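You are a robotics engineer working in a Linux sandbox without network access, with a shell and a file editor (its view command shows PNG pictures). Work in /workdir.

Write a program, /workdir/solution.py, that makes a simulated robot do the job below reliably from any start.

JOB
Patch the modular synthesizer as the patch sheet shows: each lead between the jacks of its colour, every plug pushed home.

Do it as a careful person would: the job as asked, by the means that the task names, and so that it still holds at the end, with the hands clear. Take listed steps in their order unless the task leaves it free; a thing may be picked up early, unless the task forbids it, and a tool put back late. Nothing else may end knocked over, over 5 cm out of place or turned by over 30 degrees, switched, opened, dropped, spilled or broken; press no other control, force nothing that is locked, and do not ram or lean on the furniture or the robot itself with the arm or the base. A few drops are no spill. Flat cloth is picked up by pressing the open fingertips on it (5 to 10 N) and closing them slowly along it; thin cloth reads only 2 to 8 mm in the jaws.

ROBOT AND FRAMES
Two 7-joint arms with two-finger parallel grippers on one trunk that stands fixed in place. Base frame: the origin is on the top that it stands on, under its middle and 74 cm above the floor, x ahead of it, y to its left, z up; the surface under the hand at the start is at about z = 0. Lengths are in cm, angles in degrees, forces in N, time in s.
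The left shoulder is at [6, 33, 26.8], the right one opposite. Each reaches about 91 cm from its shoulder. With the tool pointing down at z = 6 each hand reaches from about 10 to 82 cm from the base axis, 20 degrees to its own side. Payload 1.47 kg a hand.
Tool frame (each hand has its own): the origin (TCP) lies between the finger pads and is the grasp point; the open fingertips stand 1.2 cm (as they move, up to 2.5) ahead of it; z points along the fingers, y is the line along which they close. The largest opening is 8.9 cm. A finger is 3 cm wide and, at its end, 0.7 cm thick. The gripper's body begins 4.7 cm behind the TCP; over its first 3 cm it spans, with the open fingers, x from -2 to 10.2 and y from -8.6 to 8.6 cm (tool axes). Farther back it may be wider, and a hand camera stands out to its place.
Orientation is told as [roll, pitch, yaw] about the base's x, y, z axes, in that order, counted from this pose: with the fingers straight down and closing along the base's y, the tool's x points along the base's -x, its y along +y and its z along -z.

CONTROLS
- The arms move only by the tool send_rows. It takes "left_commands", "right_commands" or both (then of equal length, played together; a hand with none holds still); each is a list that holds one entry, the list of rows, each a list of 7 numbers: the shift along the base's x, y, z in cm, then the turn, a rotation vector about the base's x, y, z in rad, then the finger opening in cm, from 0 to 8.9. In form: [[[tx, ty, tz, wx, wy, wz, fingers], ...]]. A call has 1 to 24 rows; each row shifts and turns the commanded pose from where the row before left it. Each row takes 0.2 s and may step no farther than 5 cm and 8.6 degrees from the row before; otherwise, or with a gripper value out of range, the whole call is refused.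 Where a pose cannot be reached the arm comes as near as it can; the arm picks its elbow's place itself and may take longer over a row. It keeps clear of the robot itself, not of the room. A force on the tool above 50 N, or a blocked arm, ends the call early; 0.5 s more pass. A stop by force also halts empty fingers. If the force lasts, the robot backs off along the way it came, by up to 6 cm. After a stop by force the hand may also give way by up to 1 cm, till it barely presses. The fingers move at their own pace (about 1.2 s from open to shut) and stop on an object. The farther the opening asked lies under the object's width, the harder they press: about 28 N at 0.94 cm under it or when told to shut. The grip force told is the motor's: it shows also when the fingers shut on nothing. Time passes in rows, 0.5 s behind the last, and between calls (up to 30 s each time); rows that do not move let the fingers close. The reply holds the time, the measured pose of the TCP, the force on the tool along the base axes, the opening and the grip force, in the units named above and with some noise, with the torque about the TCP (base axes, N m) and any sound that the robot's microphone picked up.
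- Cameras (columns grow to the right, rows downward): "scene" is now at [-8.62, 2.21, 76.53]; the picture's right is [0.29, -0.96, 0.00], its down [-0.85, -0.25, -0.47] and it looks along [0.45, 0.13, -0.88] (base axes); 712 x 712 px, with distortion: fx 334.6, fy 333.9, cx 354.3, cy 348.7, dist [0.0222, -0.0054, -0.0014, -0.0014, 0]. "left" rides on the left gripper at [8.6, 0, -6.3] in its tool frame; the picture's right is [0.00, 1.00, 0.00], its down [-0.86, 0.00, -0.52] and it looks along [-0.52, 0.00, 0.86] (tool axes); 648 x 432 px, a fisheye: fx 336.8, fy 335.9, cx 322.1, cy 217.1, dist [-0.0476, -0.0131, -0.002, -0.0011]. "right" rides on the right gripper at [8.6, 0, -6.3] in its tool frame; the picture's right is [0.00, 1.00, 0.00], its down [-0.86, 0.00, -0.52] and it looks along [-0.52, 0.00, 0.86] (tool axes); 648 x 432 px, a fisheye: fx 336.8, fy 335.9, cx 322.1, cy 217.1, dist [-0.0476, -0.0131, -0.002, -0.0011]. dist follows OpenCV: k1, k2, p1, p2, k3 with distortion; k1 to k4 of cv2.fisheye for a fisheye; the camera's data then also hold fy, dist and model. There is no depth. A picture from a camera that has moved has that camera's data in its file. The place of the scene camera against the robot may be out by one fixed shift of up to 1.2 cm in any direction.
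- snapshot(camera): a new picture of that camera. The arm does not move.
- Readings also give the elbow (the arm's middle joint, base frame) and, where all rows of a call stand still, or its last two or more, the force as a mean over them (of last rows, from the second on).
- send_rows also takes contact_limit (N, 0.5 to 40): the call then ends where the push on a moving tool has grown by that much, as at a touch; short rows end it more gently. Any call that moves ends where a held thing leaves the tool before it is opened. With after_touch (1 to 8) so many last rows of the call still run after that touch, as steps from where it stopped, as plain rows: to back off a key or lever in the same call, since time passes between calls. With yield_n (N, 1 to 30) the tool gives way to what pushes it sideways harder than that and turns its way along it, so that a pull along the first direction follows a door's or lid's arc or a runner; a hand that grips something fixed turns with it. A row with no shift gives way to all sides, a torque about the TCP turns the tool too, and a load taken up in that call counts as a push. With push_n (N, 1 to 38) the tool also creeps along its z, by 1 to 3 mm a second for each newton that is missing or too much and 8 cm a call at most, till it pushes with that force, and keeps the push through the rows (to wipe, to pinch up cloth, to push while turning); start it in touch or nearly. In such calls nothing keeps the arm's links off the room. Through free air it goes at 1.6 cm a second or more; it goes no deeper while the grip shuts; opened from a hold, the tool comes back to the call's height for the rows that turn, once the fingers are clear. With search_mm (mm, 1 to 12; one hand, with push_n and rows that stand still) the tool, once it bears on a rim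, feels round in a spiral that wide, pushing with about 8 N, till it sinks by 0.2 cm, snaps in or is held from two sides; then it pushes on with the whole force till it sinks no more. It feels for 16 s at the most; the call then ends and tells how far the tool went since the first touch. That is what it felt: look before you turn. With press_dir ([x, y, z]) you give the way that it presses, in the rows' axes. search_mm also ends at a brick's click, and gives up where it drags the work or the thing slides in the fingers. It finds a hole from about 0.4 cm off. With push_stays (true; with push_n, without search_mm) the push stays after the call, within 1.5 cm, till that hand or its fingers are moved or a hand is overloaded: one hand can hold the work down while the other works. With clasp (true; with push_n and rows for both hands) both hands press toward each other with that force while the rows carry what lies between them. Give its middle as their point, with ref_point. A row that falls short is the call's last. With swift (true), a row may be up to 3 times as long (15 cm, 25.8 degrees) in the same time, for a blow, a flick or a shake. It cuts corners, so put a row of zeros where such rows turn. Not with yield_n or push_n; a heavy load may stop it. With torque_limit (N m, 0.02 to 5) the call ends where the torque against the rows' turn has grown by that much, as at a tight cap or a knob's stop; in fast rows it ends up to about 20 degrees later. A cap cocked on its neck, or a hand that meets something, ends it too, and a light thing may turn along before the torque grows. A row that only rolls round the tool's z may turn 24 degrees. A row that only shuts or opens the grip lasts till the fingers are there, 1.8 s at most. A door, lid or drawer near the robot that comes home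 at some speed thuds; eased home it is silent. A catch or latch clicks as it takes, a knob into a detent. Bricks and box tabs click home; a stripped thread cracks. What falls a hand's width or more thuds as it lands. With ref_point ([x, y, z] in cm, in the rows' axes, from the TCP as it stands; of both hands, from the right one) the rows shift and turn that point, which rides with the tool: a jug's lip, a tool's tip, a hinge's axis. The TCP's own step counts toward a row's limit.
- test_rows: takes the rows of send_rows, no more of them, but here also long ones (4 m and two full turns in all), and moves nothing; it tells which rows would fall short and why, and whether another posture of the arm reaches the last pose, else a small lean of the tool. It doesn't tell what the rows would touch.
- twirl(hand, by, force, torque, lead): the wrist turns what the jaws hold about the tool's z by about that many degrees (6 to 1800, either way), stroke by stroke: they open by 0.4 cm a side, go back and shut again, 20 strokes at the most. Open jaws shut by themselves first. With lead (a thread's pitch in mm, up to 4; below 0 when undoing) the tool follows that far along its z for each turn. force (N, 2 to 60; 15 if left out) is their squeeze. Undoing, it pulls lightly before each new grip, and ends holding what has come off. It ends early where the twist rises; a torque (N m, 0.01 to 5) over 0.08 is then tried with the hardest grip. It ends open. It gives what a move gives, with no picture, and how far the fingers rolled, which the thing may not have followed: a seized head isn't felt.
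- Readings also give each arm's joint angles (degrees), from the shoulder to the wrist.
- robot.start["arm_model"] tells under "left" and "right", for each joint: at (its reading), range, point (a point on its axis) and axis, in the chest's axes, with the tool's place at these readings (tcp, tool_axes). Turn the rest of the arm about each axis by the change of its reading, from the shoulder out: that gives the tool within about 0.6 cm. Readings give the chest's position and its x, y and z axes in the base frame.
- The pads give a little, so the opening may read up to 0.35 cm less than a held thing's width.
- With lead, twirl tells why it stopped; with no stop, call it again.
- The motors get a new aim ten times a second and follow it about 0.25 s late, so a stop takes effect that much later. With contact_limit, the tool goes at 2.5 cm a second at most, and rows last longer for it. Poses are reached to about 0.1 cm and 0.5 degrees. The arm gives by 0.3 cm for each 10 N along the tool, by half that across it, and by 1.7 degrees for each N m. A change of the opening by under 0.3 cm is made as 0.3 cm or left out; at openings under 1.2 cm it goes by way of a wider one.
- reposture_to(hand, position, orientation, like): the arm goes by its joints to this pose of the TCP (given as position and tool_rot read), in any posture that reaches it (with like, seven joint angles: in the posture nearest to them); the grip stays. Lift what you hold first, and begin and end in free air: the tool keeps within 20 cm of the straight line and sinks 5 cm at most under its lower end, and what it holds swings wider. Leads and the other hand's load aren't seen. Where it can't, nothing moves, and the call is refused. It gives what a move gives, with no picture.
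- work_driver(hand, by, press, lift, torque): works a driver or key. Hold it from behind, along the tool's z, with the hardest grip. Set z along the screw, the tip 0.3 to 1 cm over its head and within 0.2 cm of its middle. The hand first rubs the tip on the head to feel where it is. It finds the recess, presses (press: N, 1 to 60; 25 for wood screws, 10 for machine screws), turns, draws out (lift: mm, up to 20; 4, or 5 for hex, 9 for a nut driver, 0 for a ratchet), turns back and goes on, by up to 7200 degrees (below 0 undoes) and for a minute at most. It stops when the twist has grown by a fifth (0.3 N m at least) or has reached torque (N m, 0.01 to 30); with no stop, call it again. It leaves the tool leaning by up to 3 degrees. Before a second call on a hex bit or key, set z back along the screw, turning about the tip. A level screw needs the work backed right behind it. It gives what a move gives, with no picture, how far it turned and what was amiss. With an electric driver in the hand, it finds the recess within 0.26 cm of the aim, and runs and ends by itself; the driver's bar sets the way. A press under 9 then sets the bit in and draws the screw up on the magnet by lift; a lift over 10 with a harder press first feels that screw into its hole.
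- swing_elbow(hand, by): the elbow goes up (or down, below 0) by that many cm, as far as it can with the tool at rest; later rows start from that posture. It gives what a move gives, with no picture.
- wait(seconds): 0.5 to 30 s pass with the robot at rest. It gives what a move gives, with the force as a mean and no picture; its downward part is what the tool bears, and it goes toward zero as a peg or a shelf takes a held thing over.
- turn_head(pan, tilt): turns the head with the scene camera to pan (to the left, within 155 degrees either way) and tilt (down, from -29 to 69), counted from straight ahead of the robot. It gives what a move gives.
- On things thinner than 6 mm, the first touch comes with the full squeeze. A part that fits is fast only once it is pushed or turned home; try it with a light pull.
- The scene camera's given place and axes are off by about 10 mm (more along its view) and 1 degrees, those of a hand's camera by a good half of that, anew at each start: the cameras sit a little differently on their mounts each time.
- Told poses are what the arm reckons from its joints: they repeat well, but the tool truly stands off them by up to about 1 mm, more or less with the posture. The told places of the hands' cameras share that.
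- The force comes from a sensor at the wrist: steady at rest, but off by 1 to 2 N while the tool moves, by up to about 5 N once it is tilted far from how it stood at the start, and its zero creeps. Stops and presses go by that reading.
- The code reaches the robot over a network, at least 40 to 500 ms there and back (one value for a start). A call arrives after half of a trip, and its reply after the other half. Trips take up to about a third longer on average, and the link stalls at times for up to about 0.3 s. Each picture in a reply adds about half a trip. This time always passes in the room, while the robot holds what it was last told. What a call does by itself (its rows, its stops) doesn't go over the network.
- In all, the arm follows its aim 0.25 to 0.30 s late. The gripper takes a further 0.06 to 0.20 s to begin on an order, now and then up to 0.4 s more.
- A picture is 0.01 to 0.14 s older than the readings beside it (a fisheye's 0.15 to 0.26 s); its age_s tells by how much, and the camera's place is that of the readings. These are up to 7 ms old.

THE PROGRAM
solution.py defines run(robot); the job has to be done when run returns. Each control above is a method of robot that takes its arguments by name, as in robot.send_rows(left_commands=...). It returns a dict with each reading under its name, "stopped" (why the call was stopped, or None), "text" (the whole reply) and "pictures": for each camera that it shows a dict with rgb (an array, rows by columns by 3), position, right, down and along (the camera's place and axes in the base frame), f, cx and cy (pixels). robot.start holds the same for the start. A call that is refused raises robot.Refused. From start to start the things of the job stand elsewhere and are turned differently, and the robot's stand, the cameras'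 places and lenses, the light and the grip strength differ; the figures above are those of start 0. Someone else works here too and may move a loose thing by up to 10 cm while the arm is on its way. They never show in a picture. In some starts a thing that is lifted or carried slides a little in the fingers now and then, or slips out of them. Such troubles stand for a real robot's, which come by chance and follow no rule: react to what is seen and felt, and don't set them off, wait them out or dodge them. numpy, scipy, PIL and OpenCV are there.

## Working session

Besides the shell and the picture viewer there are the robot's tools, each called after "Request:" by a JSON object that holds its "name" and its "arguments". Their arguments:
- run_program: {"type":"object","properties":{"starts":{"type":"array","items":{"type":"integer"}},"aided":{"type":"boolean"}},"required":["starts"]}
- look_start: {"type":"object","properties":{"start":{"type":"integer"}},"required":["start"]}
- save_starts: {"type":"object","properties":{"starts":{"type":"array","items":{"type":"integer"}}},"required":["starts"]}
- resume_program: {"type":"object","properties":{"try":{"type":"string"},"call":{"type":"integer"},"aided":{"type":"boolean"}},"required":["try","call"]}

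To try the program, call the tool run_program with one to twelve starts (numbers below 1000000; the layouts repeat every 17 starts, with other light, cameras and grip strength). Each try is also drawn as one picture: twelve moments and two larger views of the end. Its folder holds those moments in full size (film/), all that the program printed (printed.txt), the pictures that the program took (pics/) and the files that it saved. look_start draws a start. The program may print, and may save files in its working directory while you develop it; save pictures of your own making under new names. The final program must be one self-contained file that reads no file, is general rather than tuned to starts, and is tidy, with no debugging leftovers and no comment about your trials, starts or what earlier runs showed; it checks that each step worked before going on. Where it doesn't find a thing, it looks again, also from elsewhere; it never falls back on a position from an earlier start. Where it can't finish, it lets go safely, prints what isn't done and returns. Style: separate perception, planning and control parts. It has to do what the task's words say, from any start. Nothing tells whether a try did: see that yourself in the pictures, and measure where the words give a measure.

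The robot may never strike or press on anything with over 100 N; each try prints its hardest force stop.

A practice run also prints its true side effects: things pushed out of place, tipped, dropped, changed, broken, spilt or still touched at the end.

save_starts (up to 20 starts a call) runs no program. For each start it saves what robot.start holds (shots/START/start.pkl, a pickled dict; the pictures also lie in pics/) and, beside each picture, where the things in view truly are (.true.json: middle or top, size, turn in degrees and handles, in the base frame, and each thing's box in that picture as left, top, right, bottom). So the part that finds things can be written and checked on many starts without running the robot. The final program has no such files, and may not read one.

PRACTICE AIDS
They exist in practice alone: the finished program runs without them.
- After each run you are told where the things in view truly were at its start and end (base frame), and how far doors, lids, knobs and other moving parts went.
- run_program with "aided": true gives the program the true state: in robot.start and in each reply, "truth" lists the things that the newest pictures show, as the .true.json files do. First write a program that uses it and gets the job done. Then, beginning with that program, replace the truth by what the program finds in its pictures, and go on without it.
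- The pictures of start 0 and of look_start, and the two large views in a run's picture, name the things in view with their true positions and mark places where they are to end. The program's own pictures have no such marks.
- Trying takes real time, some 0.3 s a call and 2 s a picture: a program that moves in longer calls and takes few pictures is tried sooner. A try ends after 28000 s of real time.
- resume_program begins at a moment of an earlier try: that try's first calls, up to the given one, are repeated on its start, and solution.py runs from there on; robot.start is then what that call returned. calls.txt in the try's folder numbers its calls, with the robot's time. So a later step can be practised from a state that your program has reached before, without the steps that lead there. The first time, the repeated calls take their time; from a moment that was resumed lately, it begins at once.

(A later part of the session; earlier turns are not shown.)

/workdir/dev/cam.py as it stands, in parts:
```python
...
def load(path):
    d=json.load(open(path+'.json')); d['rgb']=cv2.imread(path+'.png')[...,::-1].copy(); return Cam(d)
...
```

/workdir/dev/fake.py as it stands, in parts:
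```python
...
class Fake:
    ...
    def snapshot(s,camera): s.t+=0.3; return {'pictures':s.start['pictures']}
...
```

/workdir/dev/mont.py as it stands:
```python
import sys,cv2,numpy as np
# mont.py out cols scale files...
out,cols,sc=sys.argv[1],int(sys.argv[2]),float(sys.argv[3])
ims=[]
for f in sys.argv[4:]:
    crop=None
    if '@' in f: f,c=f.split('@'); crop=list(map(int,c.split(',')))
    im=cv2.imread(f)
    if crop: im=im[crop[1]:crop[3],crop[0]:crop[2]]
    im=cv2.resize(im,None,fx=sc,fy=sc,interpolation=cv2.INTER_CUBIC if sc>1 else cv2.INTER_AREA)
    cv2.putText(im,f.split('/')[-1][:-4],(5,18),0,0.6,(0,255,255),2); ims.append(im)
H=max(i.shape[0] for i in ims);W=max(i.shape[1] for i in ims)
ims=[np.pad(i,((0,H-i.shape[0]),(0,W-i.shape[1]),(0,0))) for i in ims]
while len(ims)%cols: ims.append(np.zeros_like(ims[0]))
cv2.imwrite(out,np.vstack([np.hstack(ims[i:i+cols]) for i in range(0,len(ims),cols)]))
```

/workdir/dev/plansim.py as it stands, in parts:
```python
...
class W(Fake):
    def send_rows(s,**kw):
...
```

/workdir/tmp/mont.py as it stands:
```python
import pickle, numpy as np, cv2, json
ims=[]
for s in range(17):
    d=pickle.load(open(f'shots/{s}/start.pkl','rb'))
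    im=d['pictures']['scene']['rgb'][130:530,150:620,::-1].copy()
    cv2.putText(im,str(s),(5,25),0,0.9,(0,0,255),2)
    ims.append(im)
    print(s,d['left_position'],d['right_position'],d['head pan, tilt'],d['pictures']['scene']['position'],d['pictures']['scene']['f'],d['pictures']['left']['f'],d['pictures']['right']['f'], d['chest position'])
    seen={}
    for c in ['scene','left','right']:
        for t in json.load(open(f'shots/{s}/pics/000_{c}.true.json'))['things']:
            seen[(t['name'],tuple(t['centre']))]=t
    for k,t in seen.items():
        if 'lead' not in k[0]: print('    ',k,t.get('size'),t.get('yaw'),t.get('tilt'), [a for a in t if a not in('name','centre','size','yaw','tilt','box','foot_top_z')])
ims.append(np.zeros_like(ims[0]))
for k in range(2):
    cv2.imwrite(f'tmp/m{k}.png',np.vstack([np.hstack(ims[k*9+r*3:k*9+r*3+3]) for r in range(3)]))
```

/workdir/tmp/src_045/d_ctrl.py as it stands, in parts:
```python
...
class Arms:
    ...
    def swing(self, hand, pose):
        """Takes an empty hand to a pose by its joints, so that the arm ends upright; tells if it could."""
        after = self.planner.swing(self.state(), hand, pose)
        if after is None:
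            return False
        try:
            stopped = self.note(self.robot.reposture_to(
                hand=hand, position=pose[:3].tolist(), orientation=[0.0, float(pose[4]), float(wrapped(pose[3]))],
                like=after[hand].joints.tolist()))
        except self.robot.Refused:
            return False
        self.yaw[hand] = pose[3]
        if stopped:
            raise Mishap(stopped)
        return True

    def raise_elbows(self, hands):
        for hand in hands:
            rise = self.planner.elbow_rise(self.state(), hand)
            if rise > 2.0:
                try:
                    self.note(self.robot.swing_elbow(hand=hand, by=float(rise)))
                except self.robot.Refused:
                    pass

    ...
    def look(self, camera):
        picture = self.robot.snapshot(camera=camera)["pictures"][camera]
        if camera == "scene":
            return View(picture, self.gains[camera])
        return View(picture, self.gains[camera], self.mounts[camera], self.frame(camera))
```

```bash
cd /workdir; for d in runs/046_*; do echo "$d: $(cat $d/printed.txt | tr '\n' '|' | cut -c1-300)"; done; for s in 935030 986223; do echo == $s; awk '{printf "%s:%s:%s ", $1,$2,$4} END{print ""}' runs/046_start$s/calls.txt | sed 's/send_rows/S/g; s/snapshot/PIC/g; s/reposture_to/R/g; s/swing_elbow/E/g' | fold -w 220; done; ls runs/046_start935030/pics | grep png | tail -22 | tr '\n' ' '; echo; ls runs/046_start986223/pics | grep png | tail -14 | tr '\n' ' '; cat dev/state.py | head -50; ls dev tmp/*.py
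```

```text
runs/046_start102201: 
runs/046_start119237: 
runs/046_start340188: 
runs/046_start51020: 
runs/046_start510223: 
runs/046_start680157: 
runs/046_start68059: 
runs/046_start765124: 
runs/046_start850363: 
runs/046_start85130: 
runs/046_start935030: 
runs/046_start986223: 
== 935030
1:1.7:R 2:3.2:R 3:4.4:wait 4:4.5:PIC 5:7.7:S 6:9.0:wait 7:9.2:PIC 8:14.1:S 9:14.3:PIC 10:18.6:S 11:18.8:PIC 12:22.6:S 13:22.8:PIC 14:25.9:S 15:26.1:PIC 16:37.3:R 17:41.1:S 18:41.3:PIC 19:44.8:S 20:45.0:PIC 21:48.5:S 22:4
8.7:PIC 23:51.2:S 24:51.4:PIC 25:59.0:R 26:60.2:wait 27:60.4:PIC 28:66.8:S 29:67.0:PIC 30:70.2:S 31:72.3:S 32:73.5:S 33:75.0:S 34:75.2:PIC 35:77.1:S 36:82.3:S 37:86.9:S 38:90.5:S 39:90.7:PIC 40:93.0:S 41:93.2:PIC 42:95.6
:S 43:95.8:PIC 44:99.1:S 45:100.6:S 46:104.1:S 47:104.3:PIC 48:107.1:S 49:108.2:S 50:110.0:S 51:111.2:S 52:112.3:S 53:114.7:S 54:115.9:S 55:117.0:S 56:118.1:S 57:119.2:S 58:120.4:S 59:122.1:S 60:126.4:S 61:128.6:S 62:128
.8:PIC 63:131.1:S 64:132.2:S 65:134.2:S 66:135.3:S 67:136.4:S 68:138.9:S 69:140.0:S 70:141.1:S 71:142.3:S 72:144.8:S 73:146.0:S 74:147.1:S 75:148.4:S 76:150.6:S 77:155.0:R 78:156.2:wait 79:156.4:PIC 80:161.0:S 81:161.2:P
IC 82:164.1:S 83:166.3:S 84:167.4:S 85:168.9:S 86:169.1:PIC 87:171.0:S 88:176.1:S 89:180.6:S 90:183.6:S 91:183.8:PIC 92:186.1:S 93:186.3:PIC 94:189.0:S 95:189.2:PIC 96:192.4:S 97:194.0:S 98:197.4:S 99:197.6:PIC 100:200.1
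:S 101:201.2:S 102:203.1:S 103:204.3:S 104:205.4:S 105:208.1:S 106:209.2:S 107:210.3:S 108:211.4:S 109:212.6:S 110:215.1:S 111:216.2:S 112:217.4:S 113:218.7:S 114:222.7:S 115:224.2:S 116:224.4:PIC 117:226.8:S 118:228.0:S
 119:229.8:S 120:230.9:S 121:232.0:S 122:234.3:S 123:235.4:S 124:236.6:S 125:237.7:S 126:238.8:S 127:241.4:S 128:242.5:S 129:243.8:S 130:246.0:S 131:249.7:R 132:250.8:wait 133:251.0:PIC 134:255.7:S 135:255.8:PIC 136:258.
8:S 137:261.0:S 138:262.1:S 139:263.7:S 140:263.8:PIC 141:265.7:S 142:271.0:S 143:276.1:S 144:278.4:S 145:278.6:PIC 146:281.1:S 147:281.2:PIC 148:283.6:S 149:283.8:PIC 150:287.1:S 151:288.7:S 152:293.3:S 153:293.5:PIC 15
4:295.9:S 155:297.0:S 156:299.1:S 157:300.2:S 158:301.4:S 159:303.9:S 160:305.1:S 161:306.2:S 162:307.4:S 163:308.5:S 164:309.6:S 165:310.7:S 166:312.5:S 167:317.1:S 168:318.5:S 169:318.7:PIC 170:321.2:S 171:322.3:S 172:
324.2:S 173:325.4:S 174:326.5:S 175:328.9:S 176:330.1:S 177:331.2:S 178:332.3:S 179:333.5:S 180:336.0:S 181:337.1:S 182:338.5:S 183:340.6:S 184:344.6:R 185:345.8:wait 186:346.0:PIC 187:349.3:S 188:349.5:PIC 189:352.5:S 1
90:354.7:S 191:355.8:S 192:357.4:S 193:357.5:PIC 194:359.4:S 195:364.7:S 196:370.0:S 197:372.3:S 198:372.5:PIC 199:374.5:S 200:374.7:PIC 201:377.2:S 202:377.4:PIC 203:380.1:S 204:380.2:PIC 205:383.4:S 206:384.9:S 207:389
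.6:S 208:389.8:PIC 209:392.0:S 210:393.1:S 211:395.2:S 212:396.4:S 213:397.5:S 214:400.1:S 215:401.3:S 216:402.4:S 217:403.5:S 218:404.6:S 219:405.8:S 220:408.3:S 221:409.4:S 222:411.9:S 223:413.1:S 224:415.6:S 225:416.7
:S 226:418.5:S 227:423.5:S 228:424.9:E 229:426.2:S 230:426.4:PIC 231:428.7:S 232:429.9:S 233:431.9:S 234:433.0:S 235:434.1:S 236:436.1:S 237:437.2:S 238:438.3:S 239:440.3:S 240:441.4:S 241:442.5:S 242:445.3:S 243:446.5:S
 244:447.6:S 245:448.7:S 246:451.3:S 247:452.4:S 248:454.9:S 249:456.0:S 250:457.2:S 251:458.5:S 252:460.6:S 253:465.3:R 254:466.5:wait 255:466.6:PIC 256:470.2:S 257:470.4:PIC 258:473.6:S 259:475.7:S 260:476.8:S 261:478.
4:S 262:478.6:PIC 263:480.5:S 264:485.6:S 265:490.2:S 266:494.3:S 267:494.5:PIC 268:496.8:S 269:497.0:PIC 270:499.6:S 271:499.8:PIC 272:503.2:S 273:504.7:S 274:508.4:S 275:508.6:PIC 276:511.0:S 277:512.1:S 278:514.1:S 27
9:515.2:S 280:516.4:S 281:518.9:S 282:520.1:S 283:521.2:S 284:522.3:S 285:523.4:S 286:524.6:S 287:527.1:S 288:528.2:S 289:530.0:S 290:534.4:S 291:535.8:S 292:535.9:PIC 293:538.2:S 294:539.3:S 295:541.0:S 296:542.1:S 297:
543.2:S 298:545.6:S 299:546.7:S 300:547.9:S 301:549.0:S 302:550.1:S 303:552.6:S 304:553.8:S 305:556.3:S 306:557.4:S 307:559.9:S 308:561.1:S 309:563.6:S 310:564.7:S 311:567.3:S 312:568.4:S 313:570.9:S 314:572.1:S 315:573.
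4:S 316:575.6:S 317:578.8:R 318:580.8:R 319:581.9:wait 320:582.1:PIC 321:584.3:R 322:585.5:wait 323:585.7:PIC 324:587.8:R 325:589.0:wait 326:589.2:PIC 327:591.1:R 328:592.3:wait 329:592.5:PIC 330:608.6:test_rows 331:611.
0:S 332:612.9:S 333:614.4:S 334:622.4:S 335:625.9:S 336:627.8:S 337:633.6:S 338:636.3:R 339:637.5:wait 340:637.7:PIC 341:639.8:R 342:641.0:wait 343:641.2:PIC 344:643.3:R 345:644.5:wait 346:644.7:PIC 347:646.6:R 348:647.8
:wait 349:648.0:PIC 350:667.9:test_rows 351:670.9:S 352:672.8:S 353:674.5:S 354:681.8:S 355:683.7:S 356:689.9:S 357:691.6:R 358:692.8:wait 359:693.0:PIC 360:695.1:R 361:696.3:wait 362:696.5:PIC 363:698.7:R 364:699.9:wait
 365:700.0:PIC 366:702.0:R 367:703.2:wait 368:703.4:PIC 369:722.5:R 
== 986223
1:1.5:R 2:5.2:S 3:6.4:wait 4:6.6:PIC 5:10.4:S 6:11.6:wait 7:11.8:PIC 8:18.2:S 9:18.4:PIC 10:23.2:S 11:23.4:PIC 12:27.4:S 13:27.6:PIC 14:33.6:S 15:33.8:PIC 16:41.8:R 17:45.4:S 18:45.6:PIC 19:49.1:S 20:49.3:PIC 21:52.8:S 2
2:53.0:PIC 23:55.4:S 24:55.6:PIC 25:62.9:R 26:64.1:wait 27:64.3:PIC 28:70.2:S 29:70.5:PIC 30:73.4:S 31:75.6:S 32:76.7:S 33:78.3:S 34:78.5:PIC 35:80.4:S 36:85.6:S 37:90.3:S 38:94.0:S 39:94.2:PIC 40:96.5:S 41:96.6:PIC 42:9
9.1:S 43:99.3:PIC 44:102.7:S 45:104.2:S 46:107.7:S 47:107.9:PIC 48:110.6:S 49:111.7:S 50:113.7:S 51:114.9:S 52:116.1:S 53:118.6:S 54:119.7:S 55:120.9:S 56:122.0:S 57:123.2:S 58:125.7:S 59:126.9:S 60:128.1:S 61:129.8:S 62
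:134.1:S 63:136.2:S 64:136.4:PIC 65:139.0:S 66:140.1:S 67:141.9:S 68:143.1:S 69:144.3:S 70:146.7:S 71:147.9:S 72:149.1:S 73:150.2:S 74:152.8:S 75:153.9:S 76:155.1:S 77:156.2:S 78:157.6:S 79:159.8:S 80:164.3:R 81:165.5:wa
it 82:165.7:PIC 83:170.5:S 84:170.7:PIC 85:173.8:S 86:176.1:S 87:177.2:S 88:178.8:S 89:178.9:PIC 90:180.8:S 91:185.9:S 92:190.5:S 93:193.6:S 94:193.8:PIC 95:196.0:S 96:196.2:PIC 97:198.6:S 98:198.7:PIC 99:202.0:S 100:203
.6:S 101:207.0:S 102:207.2:PIC 103:209.7:S 104:211.0:S 105:213.0:S 106:214.1:S 107:215.3:S 108:217.9:S 109:219.0:S 110:220.1:S 111:221.3:S 112:222.6:S 113:225.2:S 114:226.3:S 115:228.9:S 116:230.1:S 117:231.8:S 118:236.0
:S 119:237.7:S 120:237.9:PIC 121:240.3:S 122:241.4:S 123:243.4:S 124:244.6:S 125:245.7:S 126:248.3:S 127:249.4:S 128:250.6:S 129:251.8:S 130:252.9:S 131:254.0:S 132:255.2:S 133:256.5:S 134:258.7:S 135:262.4:R 136:263.6:w
ait 137:263.8:PIC 138:268.2:S 139:268.4:PIC 140:271.4:S 141:273.6:S 142:274.8:S 143:276.3:S 144:276.5:PIC 145:278.4:S 146:283.5:S 147:288.5:S 148:290.7:S 149:290.9:PIC 150:293.2:S 151:293.4:PIC 152:296.1:S 153:296.2:PIC 
154:299.5:S 155:301.1:S 156:305.6:S 157:305.8:PIC 158:308.4:S 159:309.6:S 160:311.8:S 161:312.9:S 162:314.1:S 163:316.8:S 164:317.9:S 165:319.1:S 166:320.3:S 167:321.5:S 168:322.6:S 169:323.8:S 170:325.6:S 171:330.1:S 17
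2:331.5:S 173:331.8:PIC 174:334.2:S 175:335.4:S 176:337.3:S 177:338.4:S 178:339.8:S 179:342.4:S 180:343.5:S 181:344.7:S 182:345.9:S 183:347.1:S 184:349.6:S 185:350.8:S 186:351.9:S 187:353.3:S 188:355.6:S 189:359.6:R 190:
360.8:wait 191:361.0:PIC 192:364.6:S 193:364.8:PIC 194:367.8:S 195:370.1:S 196:371.2:S 197:372.8:S 198:373.0:PIC 199:374.9:S 200:380.1:S 201:385.2:S 202:387.4:S 203:387.6:PIC 204:389.6:S 205:389.8:PIC 206:392.3:S 207:392
.4:PIC 208:395.7:S 209:397.3:S 210:402.1:S 211:402.3:PIC 212:404.6:S 213:405.8:S 214:408.1:S 215:409.3:S 216:410.4:S 217:413.3:S 218:414.5:S 219:415.6:S 220:416.8:S 221:417.9:S 222:419.1:S 223:420.2:S 224:421.4:S 225:423
.9:S 226:425.1:S 227:427.6:S 228:428.8:S 229:430.6:S 230:435.6:S 231:437.1:E 232:438.6:S 233:438.9:PIC 234:441.2:S 235:442.3:S 236:444.2:S 237:445.4:S 238:446.5:S 239:449.0:S 240:450.2:S 241:451.3:S 242:452.5:S 243:455.0
:S 244:456.1:S 245:458.7:S 246:460.1:S 247:461.4:S 248:463.6:S 249:468.4:R 250:469.7:wait 251:469.9:PIC 252:473.1:S 253:473.3:PIC 254:476.3:S 255:478.5:S 256:479.7:S 257:481.3:S 258:481.4:PIC 259:483.4:S 260:488.6:S 261:
493.1:S 262:497.2:S 263:497.4:PIC 264:499.7:S 265:499.9:PIC 266:502.5:S 267:502.7:PIC 268:506.1:S 269:507.6:S 270:511.4:S 271:511.6:PIC 272:513.8:S 273:514.9:S 274:516.9:S 275:518.1:S 276:519.2:S 277:521.8:S 278:523.0:S 
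279:524.1:S 280:525.3:S 281:526.5:S 282:527.6:S 283:528.8:S 284:530.4:S 285:534.9:S 286:536.3:S 287:536.5:PIC 288:538.9:S 289:540.0:S 290:541.9:S 291:543.1:S 292:544.2:S 293:546.8:S 294:548.0:S 295:549.2:S 296:550.3:S 29
7:552.9:S 298:554.0:S 299:556.6:S 300:557.7:S 301:559.1:S 302:561.3:S 303:564.8:R 304:566.8:R 305:568.0:wait 306:568.2:PIC 307:570.0:R 308:571.2:wait 309:571.4:PIC 310:573.6:R 311:574.8:wait 312:575.0:PIC 313:577.0:R 314
:578.2:wait 315:578.4:PIC 316:591.7:test_rows 317:594.0:S 318:596.0:S 319:597.7:S 320:603.0:S 321:604.8:S 322:611.5:S 323:613.1:R 324:614.3:wait 325:614.5:PIC 326:616.4:R 327:617.5:wait 328:617.7:PIC 329:620.0:R 330:621.
1:wait 331:621.3:PIC 332:623.3:R 333:624.5:wait 334:624.7:PIC 335:641.8:R 
244_right.png 267_left.png 294_right.png 296_right.png 302_right.png 307_left.png 309_left.png 311_left.png 316_right.png 334_left.png 363_left.png 366_left.png 369_left.png 373_left.png 385_left.png 388_left.png 391_left.png 394_left.png 405_left.png 408_left.png 411_left.png 415_left.png 
299_right.png 305_left.png 307_left.png 309_left.png 314_right.png 330_left.png 351_left.png 354_left.png 357_left.png 360_left.png 371_left.png 374_left.png 377_left.png 380_left.png """Restores a Job at a call of a logged run, for offline planning."""
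import sys,pickle,numpy as np; sys.path.insert(0,'/workdir/dev')
from data import *
np.set_printoptions(precision=1,suppress=True,linewidth=220)
def restore(M,run,call):
    log=pickle.load(open(run+'/log.pkl','rb')); notes=pickle.load(open(run+'/notes.pkl','rb'))
    class R: start=log[0][2]
    job=M.Job(R); a=job.arms; a.readings=[d for k,kw,d in log[:call+1] if 'left_position' in d][-1]
    done=[n for n in notes if n.get('n1',1e9)<=call]; last=max([n for n in done if 'held' in n],key=lambda n:(n['n1'],-n['n0']))
    for nm,kw,d in log[:call+1]:
        for h in M.HANDS:
            if h+'_commands' in kw and nm=='send_rows': a.opening[h]=kw[h+'_commands'][0][-1][6]
    for h in M.HANDS:
        a.mounts[h]=M.Mount(*last['mounts'][h][1:]); g=last['held'][h]; a.held[h]=g and M.Plug(*g[1:]); a.yaw[h]=a.reading(h,'tool_rot')[2]
    for n in notes:
        if n['name']=='insert' and 'error' not in n and n['n1']-2<=call: job.scout.seated[n['args'][3]]=n['args'][2]
        if n['name']=='unplug' and n['n1']<=call and 'error' not in n: job.scout.seated.pop(n['args'][3],None)
    job.scout.place_synth(M.Panel(*[n for n in done if n['name']=='place_synth'][-1]['args'][1][1:]))
    job.scout.sheet=M.Sheet(*[n for n in done if n["name"]=="find_sheet" and n.get("out")][-1]["out"][1:]); job.planner.room.put_sheet(job.scout.sheet); job.patch=PATCH
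    return job,log,notes
def errors(run,text):
    notes=pickle.load(open(run+'/notes.pkl','rb')); out=[]; 
    for n in notes:
        if text in n.get('error',''): out.append(n)
    return out
def why(M,pl,state,ways,margin=0.0):
    poses=M.sampled({h:state[h].pose for h in ways},ways,3.0); joints={h:state[h].joints for h in M.HANDS}
    needed=np.minimum(pl.clearances(state,joints,ways)-0.3,margin); N=len(next(iter(poses.values())))
    for row in range(1,N):
        for h in ways:
            j=pl.models[h].reach(poses[h][row],joints[h])
            if j is None: return 'ik %s row %d/%d %s %s'%(h,row,N,poses[h][row],joints[h])
            joints[h]=j
        c=pl.clearances(state,joints,ways)
        if np.any(c<needed):
            i=np.argmin(c-needed); n=len(state[h].shape); return 'clear row %d/%d idx %d (tool %d) %.1f %s %s'%(row,N,i,n,c[i],poses[h][row],joints[h])
    return 'ok'
tmp/a.py
tmp/built.py
tmp/c.py
tmp/c194.py
tmp/cal.py
tmp/calall.py
tmp/draws.py
tmp/e.py
tmp/e1.py
tmp/e42.py
tmp/e43.py
tmp/e44.py
tmp/e45.py
tmp/e46.py
tmp/edit_feel.py
tmp/edit_plumb.py
tmp/edit_sheet.py
tmp/edit_spot.py
tmp/ends.py
tmp/errs.py
tmp/evalset.py
tmp/feel.py
tmp/g.py
tmp/looks.py
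tmp/m1.py
tmp/mkinsp.py
tmp/mkset.py
tmp/mont.py
tmp/offs.py
tmp/offs2.py
tmp/rest.py
tmp/solution_038_hook.py
tmp/solution_045.py
tmp/spot_new.py
tmp/spot_rep.py
tmp/spot_test.py
tmp/spot_test2.py
tmp/t.py
tmp/t1.py
tmp/t144.py
tmp/t154.py
tmp/t2.py
tmp/t3.py
tmp/t4.py
tmp/t5.py
tmp/t6.py
tmp/t7.py
tmp/t8.py
tmp/tk.py
tmp/tr.py
tmp/trv.py
tmp/trv2.py
tmp/u1.py
tmp/u2.py
tmp/u3.py
tmp/u4.py
tmp/v.py
tmp/v1.py
tmp/v2.py
tmp/v3.py
tmp/v4.py
tmp/v5.py
tmp/v6.py
tmp/x.py

dev:
allplans.sh
calls.py
cam.py
data.py
e1.py
e2.py
e3.py
e4.py
e5.py
e6.py
e7.py
e8.py
ed.py
fake.py
faults.py
faults2.py
grips.py
hangs.py
hook.py
kin.py
mont.py
moved.py
notes.py
panels.py
plansim.py
presses.py
replay.py
resume.py
state.py
x1.py
xlib.py
```

```bash
cd /workdir; cat dev/resume.py; cat dev/presses.py; python - <<'E'
import pickle,glob
for run in sorted(glob.glob('runs/04[03]_*'))[:3]:
    log=pickle.load(open(run+'/log.pkl','rb'))
    t=[d['truth'] for n,k,d in log if d.get('truth')]
    print(run,[x for x in t[-1] if 'plug' in str(x.get('name',x))][:3])
E
grep -ho "heard[^\n]*" -r runs/042_*/printed.txt | sort | uniq -c; python - <<'E'
import pickle,glob,collections,re
c=collections.Counter()
for run in sorted(glob.glob('/workdir/runs/0[34]*')):
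    try: log=pickle.load(open(run+'/log.pkl','rb'))
    except Exception: continue
    for n,k,d in log:
        for l in d.get('text','').splitlines():
            if l.startswith('heard'): c[re.sub(r'[\d.]+','#',l)]+=1
print(c)
E
```

```text
"""resume.py RUN CALL experiment.py: builds solution.py = src + restore(robot) + experiment + hook."""
import sys,pickle,base64,numpy as np
run,call,exp=sys.argv[1],int(sys.argv[2]),sys.argv[3]
log=pickle.load(open(run+'/log.pkl','rb')); notes=pickle.load(open(run+'/notes.pkl','rb'))
def pl(x):
    if isinstance(x,np.ndarray): return x.tolist()
    if isinstance(x,np.generic): return x.item()
    if isinstance(x,(list,tuple)): return type(x)(pl(y) for y in x)
    if isinstance(x,dict): return {k:pl(v) for k,v in x.items()}
    return x
st={k:v for k,v in log[0][2].items() if k not in('truth','text')}
done=[n for n in notes if n.get('n1',1e9)<=call]; last=max([n for n in done if 'held' in n],key=lambda n:(n['n1'],-n['n0']))
panel=[n for n in done if n['name']=='place_synth'][-1]['args'][1]; sheet=[n for n in done if n['name']=='find_sheet' and n.get('out')][-1]['out']
patch=[n for n in done if n['name']=='read_sheet'][-1]['out']; seated={}
for n in notes:
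    if n['name']=='insert' and 'error' not in n and n['n1']-2<=call: seated[n['args'][3]]=n['args'][2]
    if n['name']=='unplug' and n['n1']<=call: seated.pop(n['args'][3],None)
opening={}
for nm,kw,d in log[:call+1]:
    for h in('left','right'):
        if h+'_commands' in kw: opening[h]=kw[h+'_commands'][0][-1][6]
data=pl(dict(start=st,held=last['held'],mounts=last['mounts'],gains=last['gains'],panel=panel,sheet=sheet,patch=patch,seated=seated,opening=opening))
src=''.join(open(f'/workdir/src/{p}.py').read() for p in('a_head','b_see','c_plan','d_ctrl','e_job'))
src+='\n\nimport pickle,base64\n_DATA=pickle.loads(base64.b64decode(%r))\n'%base64.b64encode(pickle.dumps(data))
src+='''
def restore(robot):
    robot.start=_DATA['start']; job=Job(robot); a=job.arms; a.readings=robot.wait(seconds=0.5); A=np.array
    a.opening.update(_DATA['opening'])
    for h in HANDS:
        a.mounts[h]=Mount(*map(A,_DATA['mounts'][h][1:])); a.gains[h]=A(_DATA['gains'][h]); g=_DATA['held'][h]; a.held[h]=g and Plug(*g[1:]); a.yaw[h]=a.reading(h,'tool_rot')[2]
    job.scout.seated.update(_DATA['seated']); job.scout.place_synth(Panel(*_DATA['panel'][1:])); job.planner.room.put_sheet(Sheet(*_DATA['sheet'][1:])); job.patch=_DATA['patch']
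    return job
def show(a,h,tag=''):
    r=a.readings; print(tag,r['t'],r[h+'_position'],r[h+'_tool_rot'],'F',r[h+'_ft_force'],'M',r[h+'_moment'],r[h+'_gripper_width'],(r['stopped'] or '')[:60],[l for l in r['text'].splitlines() if l.startswith('heard')] or '')
def plugs(robot,a,h,c):
    a.look(h); print([(t['centre'],t['tilt']) for t in robot.truth if t['name']==c+' plug'])
'''
open('/workdir/solution.py','w').write(src+open(exp).read()+open('/workdir/dev/hook.py').read())
"""Per insertion: truth tilt at staging, pecks, and the force profile of the final press."""
import sys,pickle,numpy as np
sys.path.insert(0,'/workdir/dev'); from data import frame
np.set_printoptions(precision=1,suppress=True,linewidth=250)
for run in sys.argv[1:]:
    log=pickle.load(open(run+'/log.pkl','rb')); notes=pickle.load(open(run+'/notes.pkl','rb')); print(run)
    for n in notes:
        if n['name']!='insert': continue
        h,c,j=n['args'][1:4]; sub=[x for x in notes if n['n0']<=x['n0']<n['n1']]
        ph=[x for x in sub if x['name']=='push_home']
        if not ph: print('  ',h,c,j,n.get('error','')[:60]); continue
        sn=[i for i in range(n['n0']+1,n['n1']) if log[i][0]=='snapshot'][0]; p,R=frame(log[sn-1][2],h)
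        T=[t for t in log[sn][2].get('truth') or [] if t['name']==c+' plug' and np.linalg.norm(np.array(t['centre'])-p)<6]
        pr=[x for x in sub if x['name']=='press' and x['n0']>=ph[0]['n0']][:1]; s=''
        if pr:
            z=np.array(log[pr[0]['n0']][2][h+'_ft_force']); F=np.array([log[i][2][h+'_ft_force'] for i in range(pr[0]['n0']+1,pr[0]['n1'])])-z
            s='Fz %s side %.1f'%(F[:,2],np.linalg.norm(F[:,:2],axis=1).max())
        print('  ',h[0],c[:3],j,'tilt',T[0]['tilt'] if T else '?','pecks',sum(x['name']=='peck' for x in sub)-1,'t%.0f'%(n['t1']-n['t0']),s,n.get('error','')[:40])
runs/040_start136 [{'name': 'red plug', 'centre': [20.7, 57.5, 1.1], 'size': [1.1, 1.1, 5.1], 'yaw': -90.0, 'tilt': 90, 'foot_top_z': [0.5, 1.6]}, {'name': 'red plug', 'centre': [20.7, 53.5, 1.1], 'size': [1.1, 1.1, 5.1], 'yaw': -90.0, 'tilt': 90, 'foot_top_z': [0.5, 1.6]}, {'name': 'green plug', 'centre': [19.4, -1.9, 1.1], 'size': [1.1, 1.1, 5.1], 'yaw': -89.0, 'tilt': 90, 'foot_top_z': [0.5, 1.6]}]
runs/040_start137 [{'name': 'red plug', 'centre': [22.1, 46.5, 6.5], 'size': [1.1, 1.1, 5.1], 'yaw': -29.0, 'tilt': 0, 'foot_top_z': [3.9, 9.1]}, {'name': 'red plug', 'centre': [17.5, 35.7, 6.4], 'size': [1.1, 1.1, 5.1], 'yaw': 65.0, 'tilt': 0, 'foot_top_z': [3.8, 8.9]}, {'name': 'yellow plug', 'centre': [18.1, 46.8, 6.4], 'size': [1.1, 1.1, 5.1], 'yaw': 114.0, 'tilt': 0, 'foot_top_z': [3.8, 8.9]}]
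runs/040_start138 [{'name': 'red plug', 'centre': [20.1, 47.2, 6.5], 'size': [1.1, 1.1, 5.1], 'yaw': -21.0, 'tilt': 1, 'foot_top_z': [4.0, 9.1]}, {'name': 'red plug', 'centre': [16.3, 36.0, 6.4], 'size': [1.1, 1.1, 5.1], 'yaw': 61.0, 'tilt': 0, 'foot_top_z': [3.8, 8.9]}, {'name': 'yellow plug', 'centre': [16.1, 47.1, 6.5], 'size': [1.1, 1.1, 5.1], 'yaw': 113.0, 'tilt': 0, 'foot_top_z': [3.9, 9.0]}]
Counter({'heard: snap': 571, 'heard: thud': 35, 'heard: pop': 26, 'heard: thud, thud': 12, 'heard: thud, thud, thud': 2, 'heard: pop, pop': 1})
```

```bash
cd /workdir; python dev/mont.py tmp/m66.png 4 0.7 runs/046_start935030/pics/{363,366,369,373,385,388,391,394,405,408,411,415}_left.png runs/046_start986223/pics/{351,354,357,360,371,374,377,380}_left.png
```

```text
(no output)
```

View /workdir/tmp/m66.png

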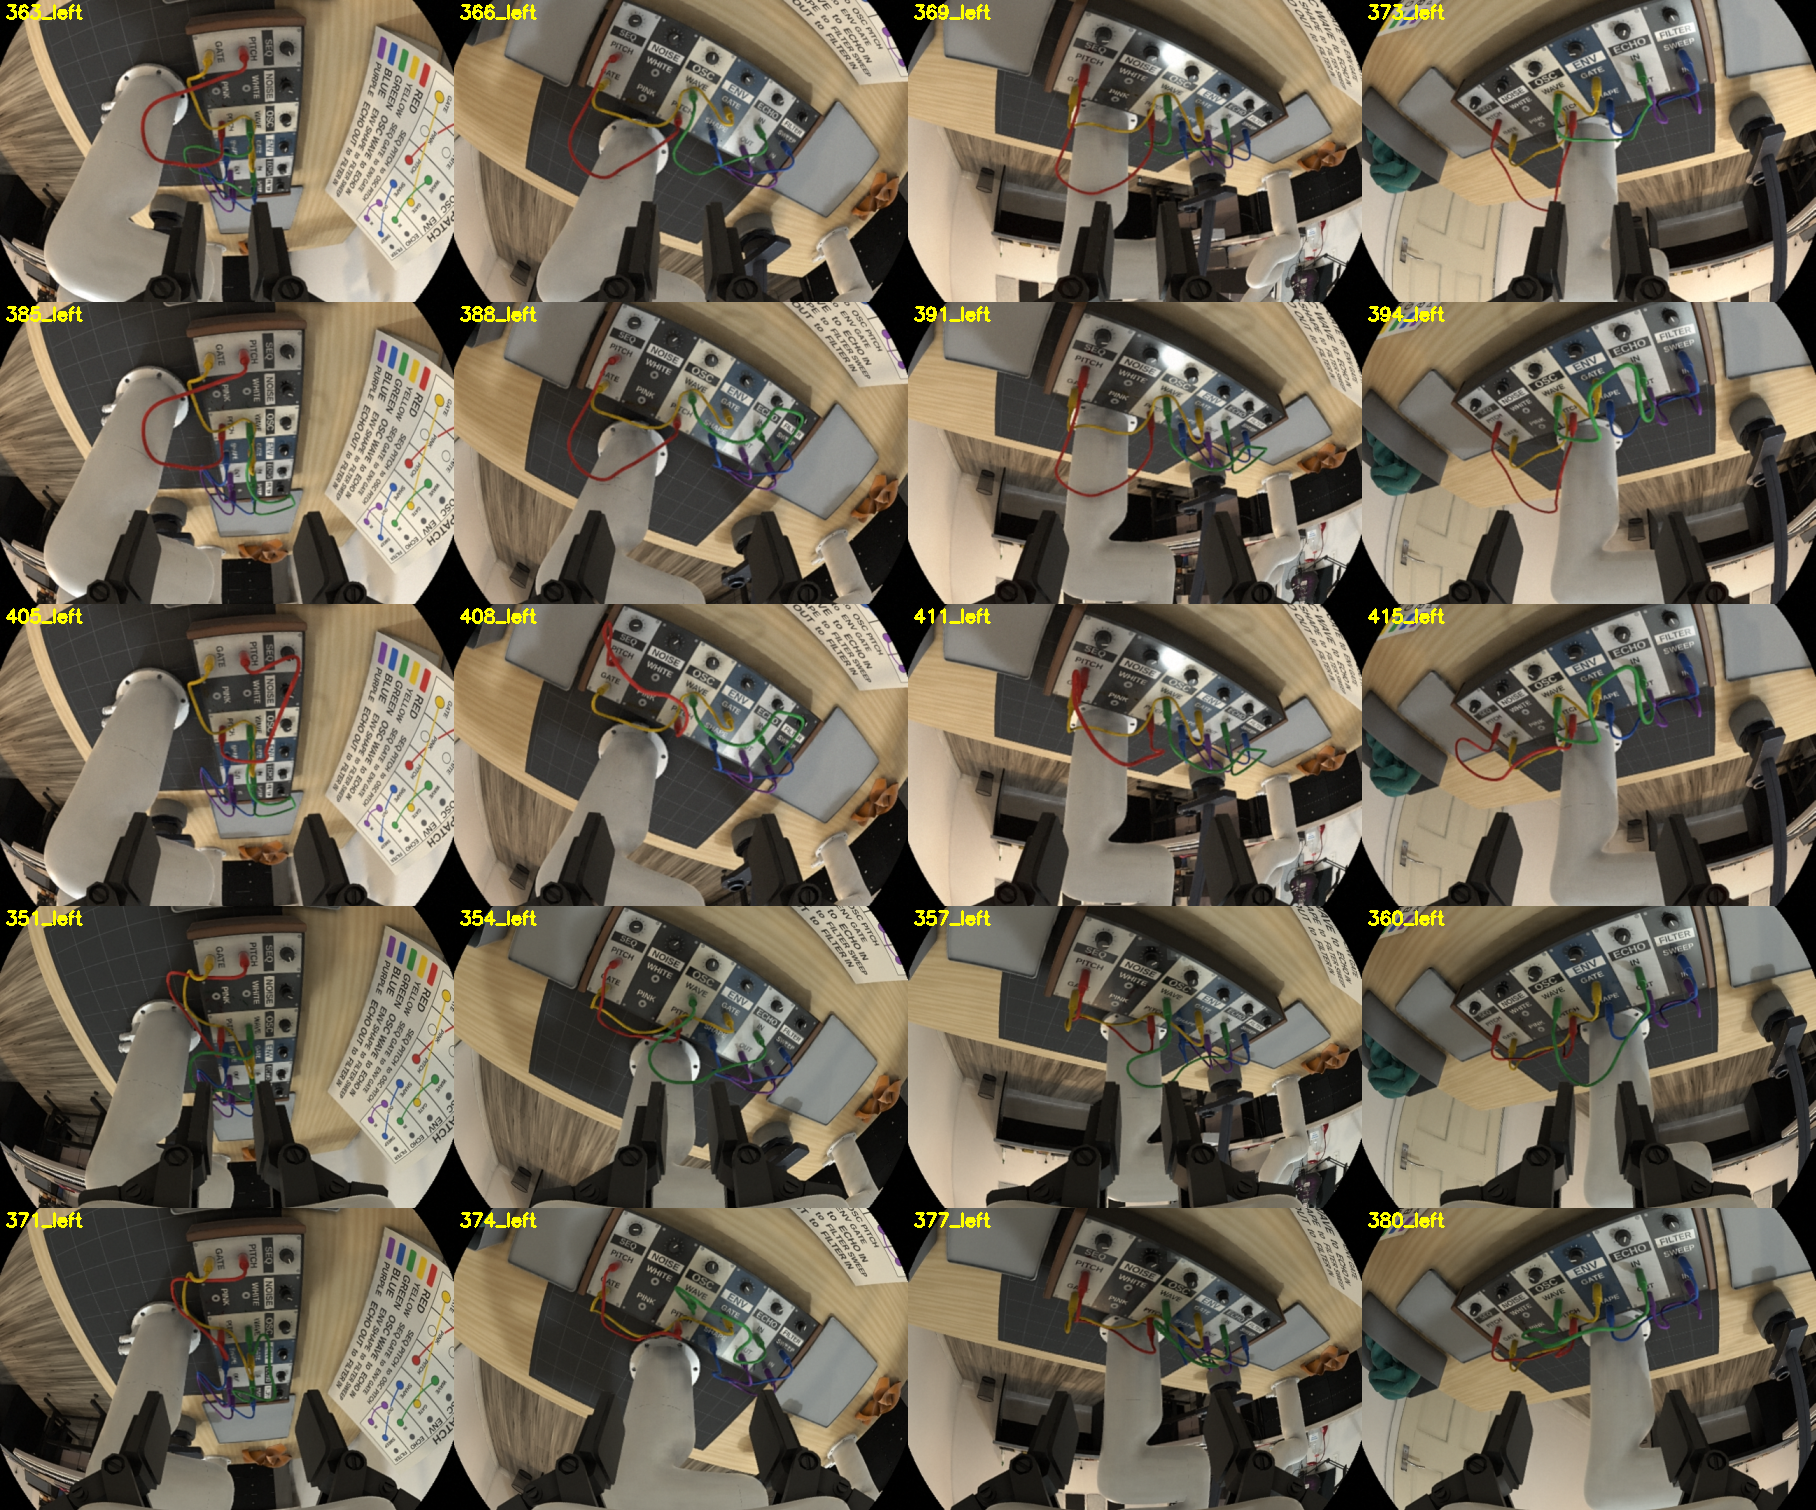

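```bash
cd /workdir; cat > tmp/pops.py <<'E'
import pickle,glob,collections,re,numpy as np
for run in sorted(glob.glob('/workdir/runs/0[234]*')):
    try: log=pickle.load(open(run+'/log.pkl','rb')); notes=pickle.load(open(run+'/notes.pkl','rb'))
    except Exception: continue
    for i,(n,k,d) in enumerate(log):
        if 'heard: pop' in d.get('text',''):
            ctx=[x['name'] for x in notes if x['n0']<i<=x.get('n1',1e9)]
            print(run[-16:],i,ctx, d['left_ft_force'], d['right_ft_force'])
c=collections.Counter()
for run in sorted(glob.glob('/workdir/runs/0[234]*')):
    try: log=pickle.load(open(run+'/log.pkl','rb'))
    except Exception: continue
    t=[d['truth'] for n,k,d in log if d.get('truth')]
    if not t: continue
    for x in t[-1]:
        if 'plug' in x['name'] and x['tilt']<8 and 6<x['centre'][2]<7.6: c[(x['centre'][2],tuple(x['foot_top_z']),x['tilt'])]+=1
for k in sorted(c): print(k,c[k])
E
python tmp/pops.py
```

```text
runs/027_start73 350 ['unplug'] [0.0, 0.7, 0.2] [-0.4, 0.8, -0.2]
/runs/037_start0 663 ['unplug'] [-0.2, 0.3, -0.5] [0.6, 1.2, 0.1]
runs/037_start10 784 ['unplug'] [-0.8, -0.8, -1.3] [0.8, 0.1, 1.6]
runs/037_start12 256 ['unplug'] [0.1, 0.2, 0.6] [-0.1, -0.2, -0.4]
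runs/037_start12 411 ['unplug'] [-0.3, 0.2, -0.1] [-0.5, 0.2, 0.1]
runs/037_start12 698 ['unplug'] [-1.2, 0.5, -0.3] [0.2, -0.2, 0.2]
runs/037_start13 70 ['unplug'] [-0.1, 0.0, -0.1] [0.3, -0.4, -0.1]
runs/037_start15 671 ['unplug'] [1.1, 0.4, -1.1] [-0.7, 0.8, 1.8]
/runs/037_start3 665 ['unplug'] [-1.7, -0.5, -0.4] [-0.3, 0.2, 0.0]
/runs/037_start3 1012 ['unplug'] [-1.4, 0.2, -0.2] [-0.4, -0.1, 0.3]
/runs/037_start4 140 ['unplug'] [-0.2, 0.1, 0.1] [0.1, 0.0, -0.1]
/runs/037_start4 794 ['unplug'] [0.0, -0.4, 0.0] [-0.1, 0.4, -1.2]
/runs/037_start4 853 ['take_other_end', 'hang'] [-0.1, -0.7, 0.3] [-0.4, 0.3, -1.0]
/runs/037_start5 271 ['unplug'] [0.3, -0.2, -1.0] [-0.3, -0.5, -0.4]
/runs/037_start7 886 ['unplug'] [0.1, -0.4, 0.0] [0.4, -0.7, -0.2]
/runs/037_start8 133 ['unplug'] [0.3, -0.3, 1.1] [-0.3, 0.3, -0.2]
uns/040_start137 137 ['unplug'] [0.7, 0.5, -0.2] [0.2, -0.2, -0.1]
uns/040_start138 136 ['unplug'] [-0.1, -0.1, -0.6] [0.3, -0.1, -0.1]
uns/040_start140 131 ['unplug'] [-0.1, 0.0, -0.6] [0.3, 0.0, -0.4]
uns/040_start142 124 ['unplug'] [0.3, 0.1, -1.4] [0.1, 0.0, 0.3]
uns/040_start143 131 ['unplug'] [-1.7, -0.3, 0.6] [0.1, 0.2, -0.2]
uns/040_start145 69 ['unplug'] [0.6, 0.7, -0.4] [-0.3, -1.6, -0.9]
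uns/040_start146 129 ['unplug'] [-0.2, 0.3, -0.1] [0.5, 0.1, 0.3]
uns/043_start173 132 ['unplug'] [0.1, 0.5, -1.3] [0.5, 0.0, 0.1]
uns/043_start178 132 ['unplug'] [0.1, 0.1, -0.5] [-0.1, 0.0, 0.4]
uns/043_start179 135 ['unplug'] [-0.4, -0.1, 0.6] [0.5, -0.1, -0.7]
uns/043_start181 129 ['unplug'] [0.0, 0.2, 0.0] [0.5, -0.5, 0.2]
uns/044_start184 168 ['unplug'] [0.3, 0.0, 0.2] [-0.2, 0.1, -0.3]
(6.4, (3.8, 8.9), 0) 187
(6.4, (3.8, 8.9), 1) 24
(6.4, (3.8, 9.0), 0) 6
(6.4, (3.8, 9.0), 1) 10
(6.4, (3.9, 9.0), 0) 50
(6.4, (3.9, 9.0), 1) 5
(6.5, (3.9, 9.0), 0) 33
(6.5, (3.9, 9.0), 1) 10
(6.5, (3.9, 9.1), 0) 4
(6.5, (3.9, 9.1), 1) 6
(6.5, (4.0, 9.1), 0) 15
(6.5, (4.0, 9.1), 1) 2
(6.6, (4.1, 9.2), 2) 1
```

```bash
cd /workdir; cat > solution.py <<'E'
import numpy as np
def run(robot):
    r = robot.start
    print('start', r['t'], [l for l in r['text'].splitlines() if l.startswith('heard')])
    hand = min(('left', 'right'), key=lambda h: r[h + '_position'][2])
    print(hand, r[hand + '_position'], r[hand + '_gripper_width'], r[hand + '_ft_force'])
    p0 = np.array(r[hand + '_position'])
    def truth(tag):
        t = robot.snapshot(camera=hand)['truth']
        print(tag, [(x['name'], x['centre'], x['foot_top_z'], x['tilt']) for x in t if 'plug' in x['name'] and np.linalg.norm(np.array(x['centre']) - p0) < 4.0])
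    def move(dz, op=0.0):
        r = robot.send_rows(**{hand + '_commands': [[[0, 0, dz, 0, 0, 0, op], [0, 0, 0, 0, 0, 0, op]]]})
        print('  dz', dz, r[hand + '_position'], 'F', r[hand + '_ft_force'], r[hand + '_gripper_width'], [l for l in r['text'].splitlines() if l.startswith('heard')])
    truth('before')
    for dz in (-0.25, -0.2, -0.2, -0.15):
        move(dz); truth('pushed')
    move(0.6); truth('relaxed')
    move(0.0, 2.2); move(0.0, 2.2); truth('opened')
E
```

```text
(no output)
```

Request:
{"name": "resume_program", "arguments": {"try": "046_start986223", "call": 283, "aided": true}}

```text
start 986223: the program ran to its end; ended at 540 s after 14 calls; force stops 0; side effects: synth green lead a is still touched; picture: runs/047_start986223/film.png
truly, at the start (base frame, cm): red patch lead middle [25.4, 65.5, 0.8]; red plug middle [15.6, 67.5, 1.1], turned -90.0 degrees; red plug middle [15.6, 63.5, 1.1], turned -90.0 degrees; yellow patch lead middle [25.4, 57.5, 0.8]; yellow plug middle [15.6, 59.5, 1.1], turned -90.0 degrees; yellow plug middle [15.6, 55.5, 1.1], turned -90.0 degrees; green patch lead middle [22.5, 6.6, 0.8]; green plug middle [12.7, 8.2, 1.1], turned -87.0 degrees; green plug middle [12.9, 4.2, 1.1], turned -87.0 degrees; blue patch lead middle [22.9, -1.4, 0.8]; blue plug middle [13.1, 0.2, 1.1], turned -87.0 degrees; blue plug middle [13.3, -3.8, 1.1], turned -87.0 degrees; purple patch lead middle [23.3, -9.3, 0.8]; purple plug middle [13.5, -7.8, 1.1], turned -87.0 degrees; purple plug middle [13.6, -11.8, 1.1], turned -87.0 degrees; orange polishing cloth middle [26.1, -28.4, 1.7], its own corners [[19.7, -22.3, 0.1], [17.1, -29.9, 0.6], [34.2, -30.6, 0.1], [30.6, -19.4, 0.1]], 26% lying open
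truly, at the end (base frame, cm): red patch lead middle [14.0, 42.6, 7.9]; red plug middle [16.2, 36.0, 6.6], turned -30.0 degrees; red plug middle [20.0, 47.2, 6.5], turned 106.0 degrees; yellow patch lead middle [15.7, 39.4, 7.4]; yellow plug middle [16.1, 47.1, 6.4], turned 106.0 degrees; yellow plug middle [20.4, 30.5, 6.4], turned -96.0 degrees; green patch lead middle [17.1, 33.7, 15.7]; green plug middle [20.5, 42.0, 17.8], turned -94.0 degrees; green plug middle [20.5, 25.0, 6.4], turned 75.0 degrees; blue patch lead middle [14.5, 24.0, 7.3]; blue plug middle [20.6, 19.4, 6.4], turned 77.0 degrees; purple patch lead middle [13.0, 21.5, 6.5]; purple plug middle [16.6, 19.4, 6.4], turned 78.0 degrees; purple plug middle [16.5, 24.9, 6.4], turned -176.0 degrees; modular synthesizer middle [21.1, 33.3, 3.3], turned -89.0 degrees; wide lead tray middle [20.5, -1.5, 0.5], turned -87.0 degrees
start 528.8 []
right [22.5, 24.45, 8.64] 1.11 [-0.1, 2.0, 6.8]
before [('green plug', [20.5, 25.0, 6.4], [3.8, 8.9], 1)]
  dz -0.25 [22.51, 24.45, 8.63] F [-0.1, 0.7, 10.0] 1.11 []
pushed [('green plug', [20.5, 25.0, 6.4], [3.8, 8.9], 0)]
  dz -0.2 [22.52, 24.45, 8.62] F [-0.4, -0.9, 13.7] 1.11 []
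pushed [('green plug', [20.5, 25.0, 6.4], [3.8, 8.9], 0)]
  dz -0.2 [22.53, 24.46, 8.62] F [-0.6, -3.3, 17.5] 1.11 []
pushed [('green plug', [20.5, 25.0, 6.4], [3.8, 8.9], 0)]
  dz -0.15 [22.53, 24.46, 8.62] F [-0.7, -4.2, 19.1] 1.11 []
pushed [('green plug', [20.5, 25.0, 6.4], [3.8, 8.9], 0)]
  dz 0.6 [22.52, 24.45, 8.62] F [-0.2, 0.3, 10.5] 1.11 []
relaxed [('green plug', [20.5, 25.0, 6.4], [3.8, 8.9], 0)]
  dz 0.0 [22.52, 24.44, 8.62] F [-0.3, 0.8, 0.2] 2.16 []
  dz 0.0 [22.52, 24.44, 8.62] F [-0.3, 0.6, 0.0] 2.16 []
opened [('green plug', [20.5, 25.0, 6.4], [3.8, 8.9], 0)]
```

Request:
{"name": "resume_program", "arguments": {"try": "046_start935030", "call": 181, "aided": true}}

```text
start 935030: the program ran to its end; ended at 348 s after 14 calls; force stops 0; side effects: synth yellow lead is still touched; picture: runs/048_start935030/film.png
truly, at the start (base frame, cm): red patch lead middle [25.4, 60.5, 0.8]; red plug middle [15.6, 62.5, 1.1], turned -90.0 degrees; red plug middle [15.6, 58.5, 1.1], turned -90.0 degrees; yellow patch lead middle [25.4, 52.5, 0.8]; yellow plug middle [15.6, 54.5, 1.1], turned -90.0 degrees; yellow plug middle [15.6, 50.5, 1.1], turned -90.0 degrees; green patch lead middle [25.4, 1.5, 0.8]; green plug middle [15.6, 3.5, 1.1], turned -90.0 degrees; green plug middle [15.6, -0.5, 1.1], turned -90.0 degrees; blue patch lead middle [25.4, -6.5, 0.8]; blue plug middle [15.6, -4.5, 1.1], turned -90.0 degrees; blue plug middle [15.6, -8.5, 1.1], turned -90.0 degrees; purple patch lead middle [25.4, -14.5, 0.8]; purple plug middle [15.6, -12.5, 1.1], turned -90.0 degrees; purple plug middle [15.6, -16.5, 1.1], turned -90.0 degrees; wide lead tray middle [23.0, -6.5, 0.5], turned -90.0 degrees
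truly, at the end (base frame, cm): red patch lead middle [25.4, 60.5, 0.8]; red plug middle [15.6, 62.5, 1.1], turned -90.0 degrees; red plug middle [15.6, 58.5, 1.1], turned -90.0 degrees; yellow patch lead middle [16.0, 31.8, 12.4]; yellow plug middle [17.1, 41.3, 6.4], turned 113.0 degrees; yellow plug middle [21.6, 24.8, 6.4], turned -95.0 degrees; green patch lead middle [25.4, 1.5, 0.8]; green plug middle [15.6, 3.5, 1.1], turned -90.0 degrees; green plug middle [15.6, -0.5, 1.1], turned -90.0 degrees; blue patch lead middle [16.0, 18.2, 7.2]; blue plug middle [22.0, 13.7, 6.4], turned 83.0 degrees; blue plug middle [17.6, 24.7, 6.5], turned -174.0 degrees; purple patch lead middle [14.4, 16.1, 6.4]; purple plug middle [18.0, 13.6, 6.4], turned 76.0 degrees; purple plug middle [17.8, 19.1, 6.4], turned -174.0 degrees; modular synthesizer middle [22.3, 27.6, 3.3], turned -88.0 degrees
start 337.1 []
left [19.0, 41.93, 8.7] 1.12 [1.9, 0.4, -0.1]
before [('yellow plug', [17.0, 41.3, 6.5], [3.9, 9.1], 2)]
  dz -0.25 [19.01, 41.93, 8.69] F [1.0, 0.1, 5.7] 1.12 []
pushed [('yellow plug', [17.0, 41.3, 6.5], [3.9, 9.1], 2)]
  dz -0.2 [19.03, 41.92, 8.59] F [0.4, -0.2, 9.1] 1.12 []
pushed [('yellow plug', [17.0, 41.3, 6.4], [3.8, 8.9], 2)]
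  dz -0.2 [19.05, 41.95, 8.56] F [0.3, -3.4, 15.2] 1.12 []
pushed [('yellow plug', [17.0, 41.3, 6.4], [3.8, 8.9], 1)]
  dz -0.15 [19.13, 41.94, 8.54] F [-0.9, -1.6, 18.4] 1.09 []
pushed [('yellow plug', [17.1, 41.3, 6.4], [3.8, 8.9], 0)]
  dz 0.6 [19.07, 41.96, 8.57] F [4.0, -1.9, 2.6] 1.09 []
relaxed [('yellow plug', [17.1, 41.3, 6.4], [3.8, 8.9], 1)]
  dz 0.0 [19.07, 41.96, 8.57] F [-0.4, -0.4, -0.1] 2.19 []
  dz 0.0 [19.07, 41.96, 8.57] F [-0.5, -0.5, 0.0] 2.19 []
opened [('yellow plug', [17.1, 41.3, 6.4], [3.8, 8.9], 1)]
```

```bash
cd /workdir; cp tmp/solution_045.py solution.py; ls runs | tail -3
```

```text
046_start986223
047_start986223
048_start935030
```

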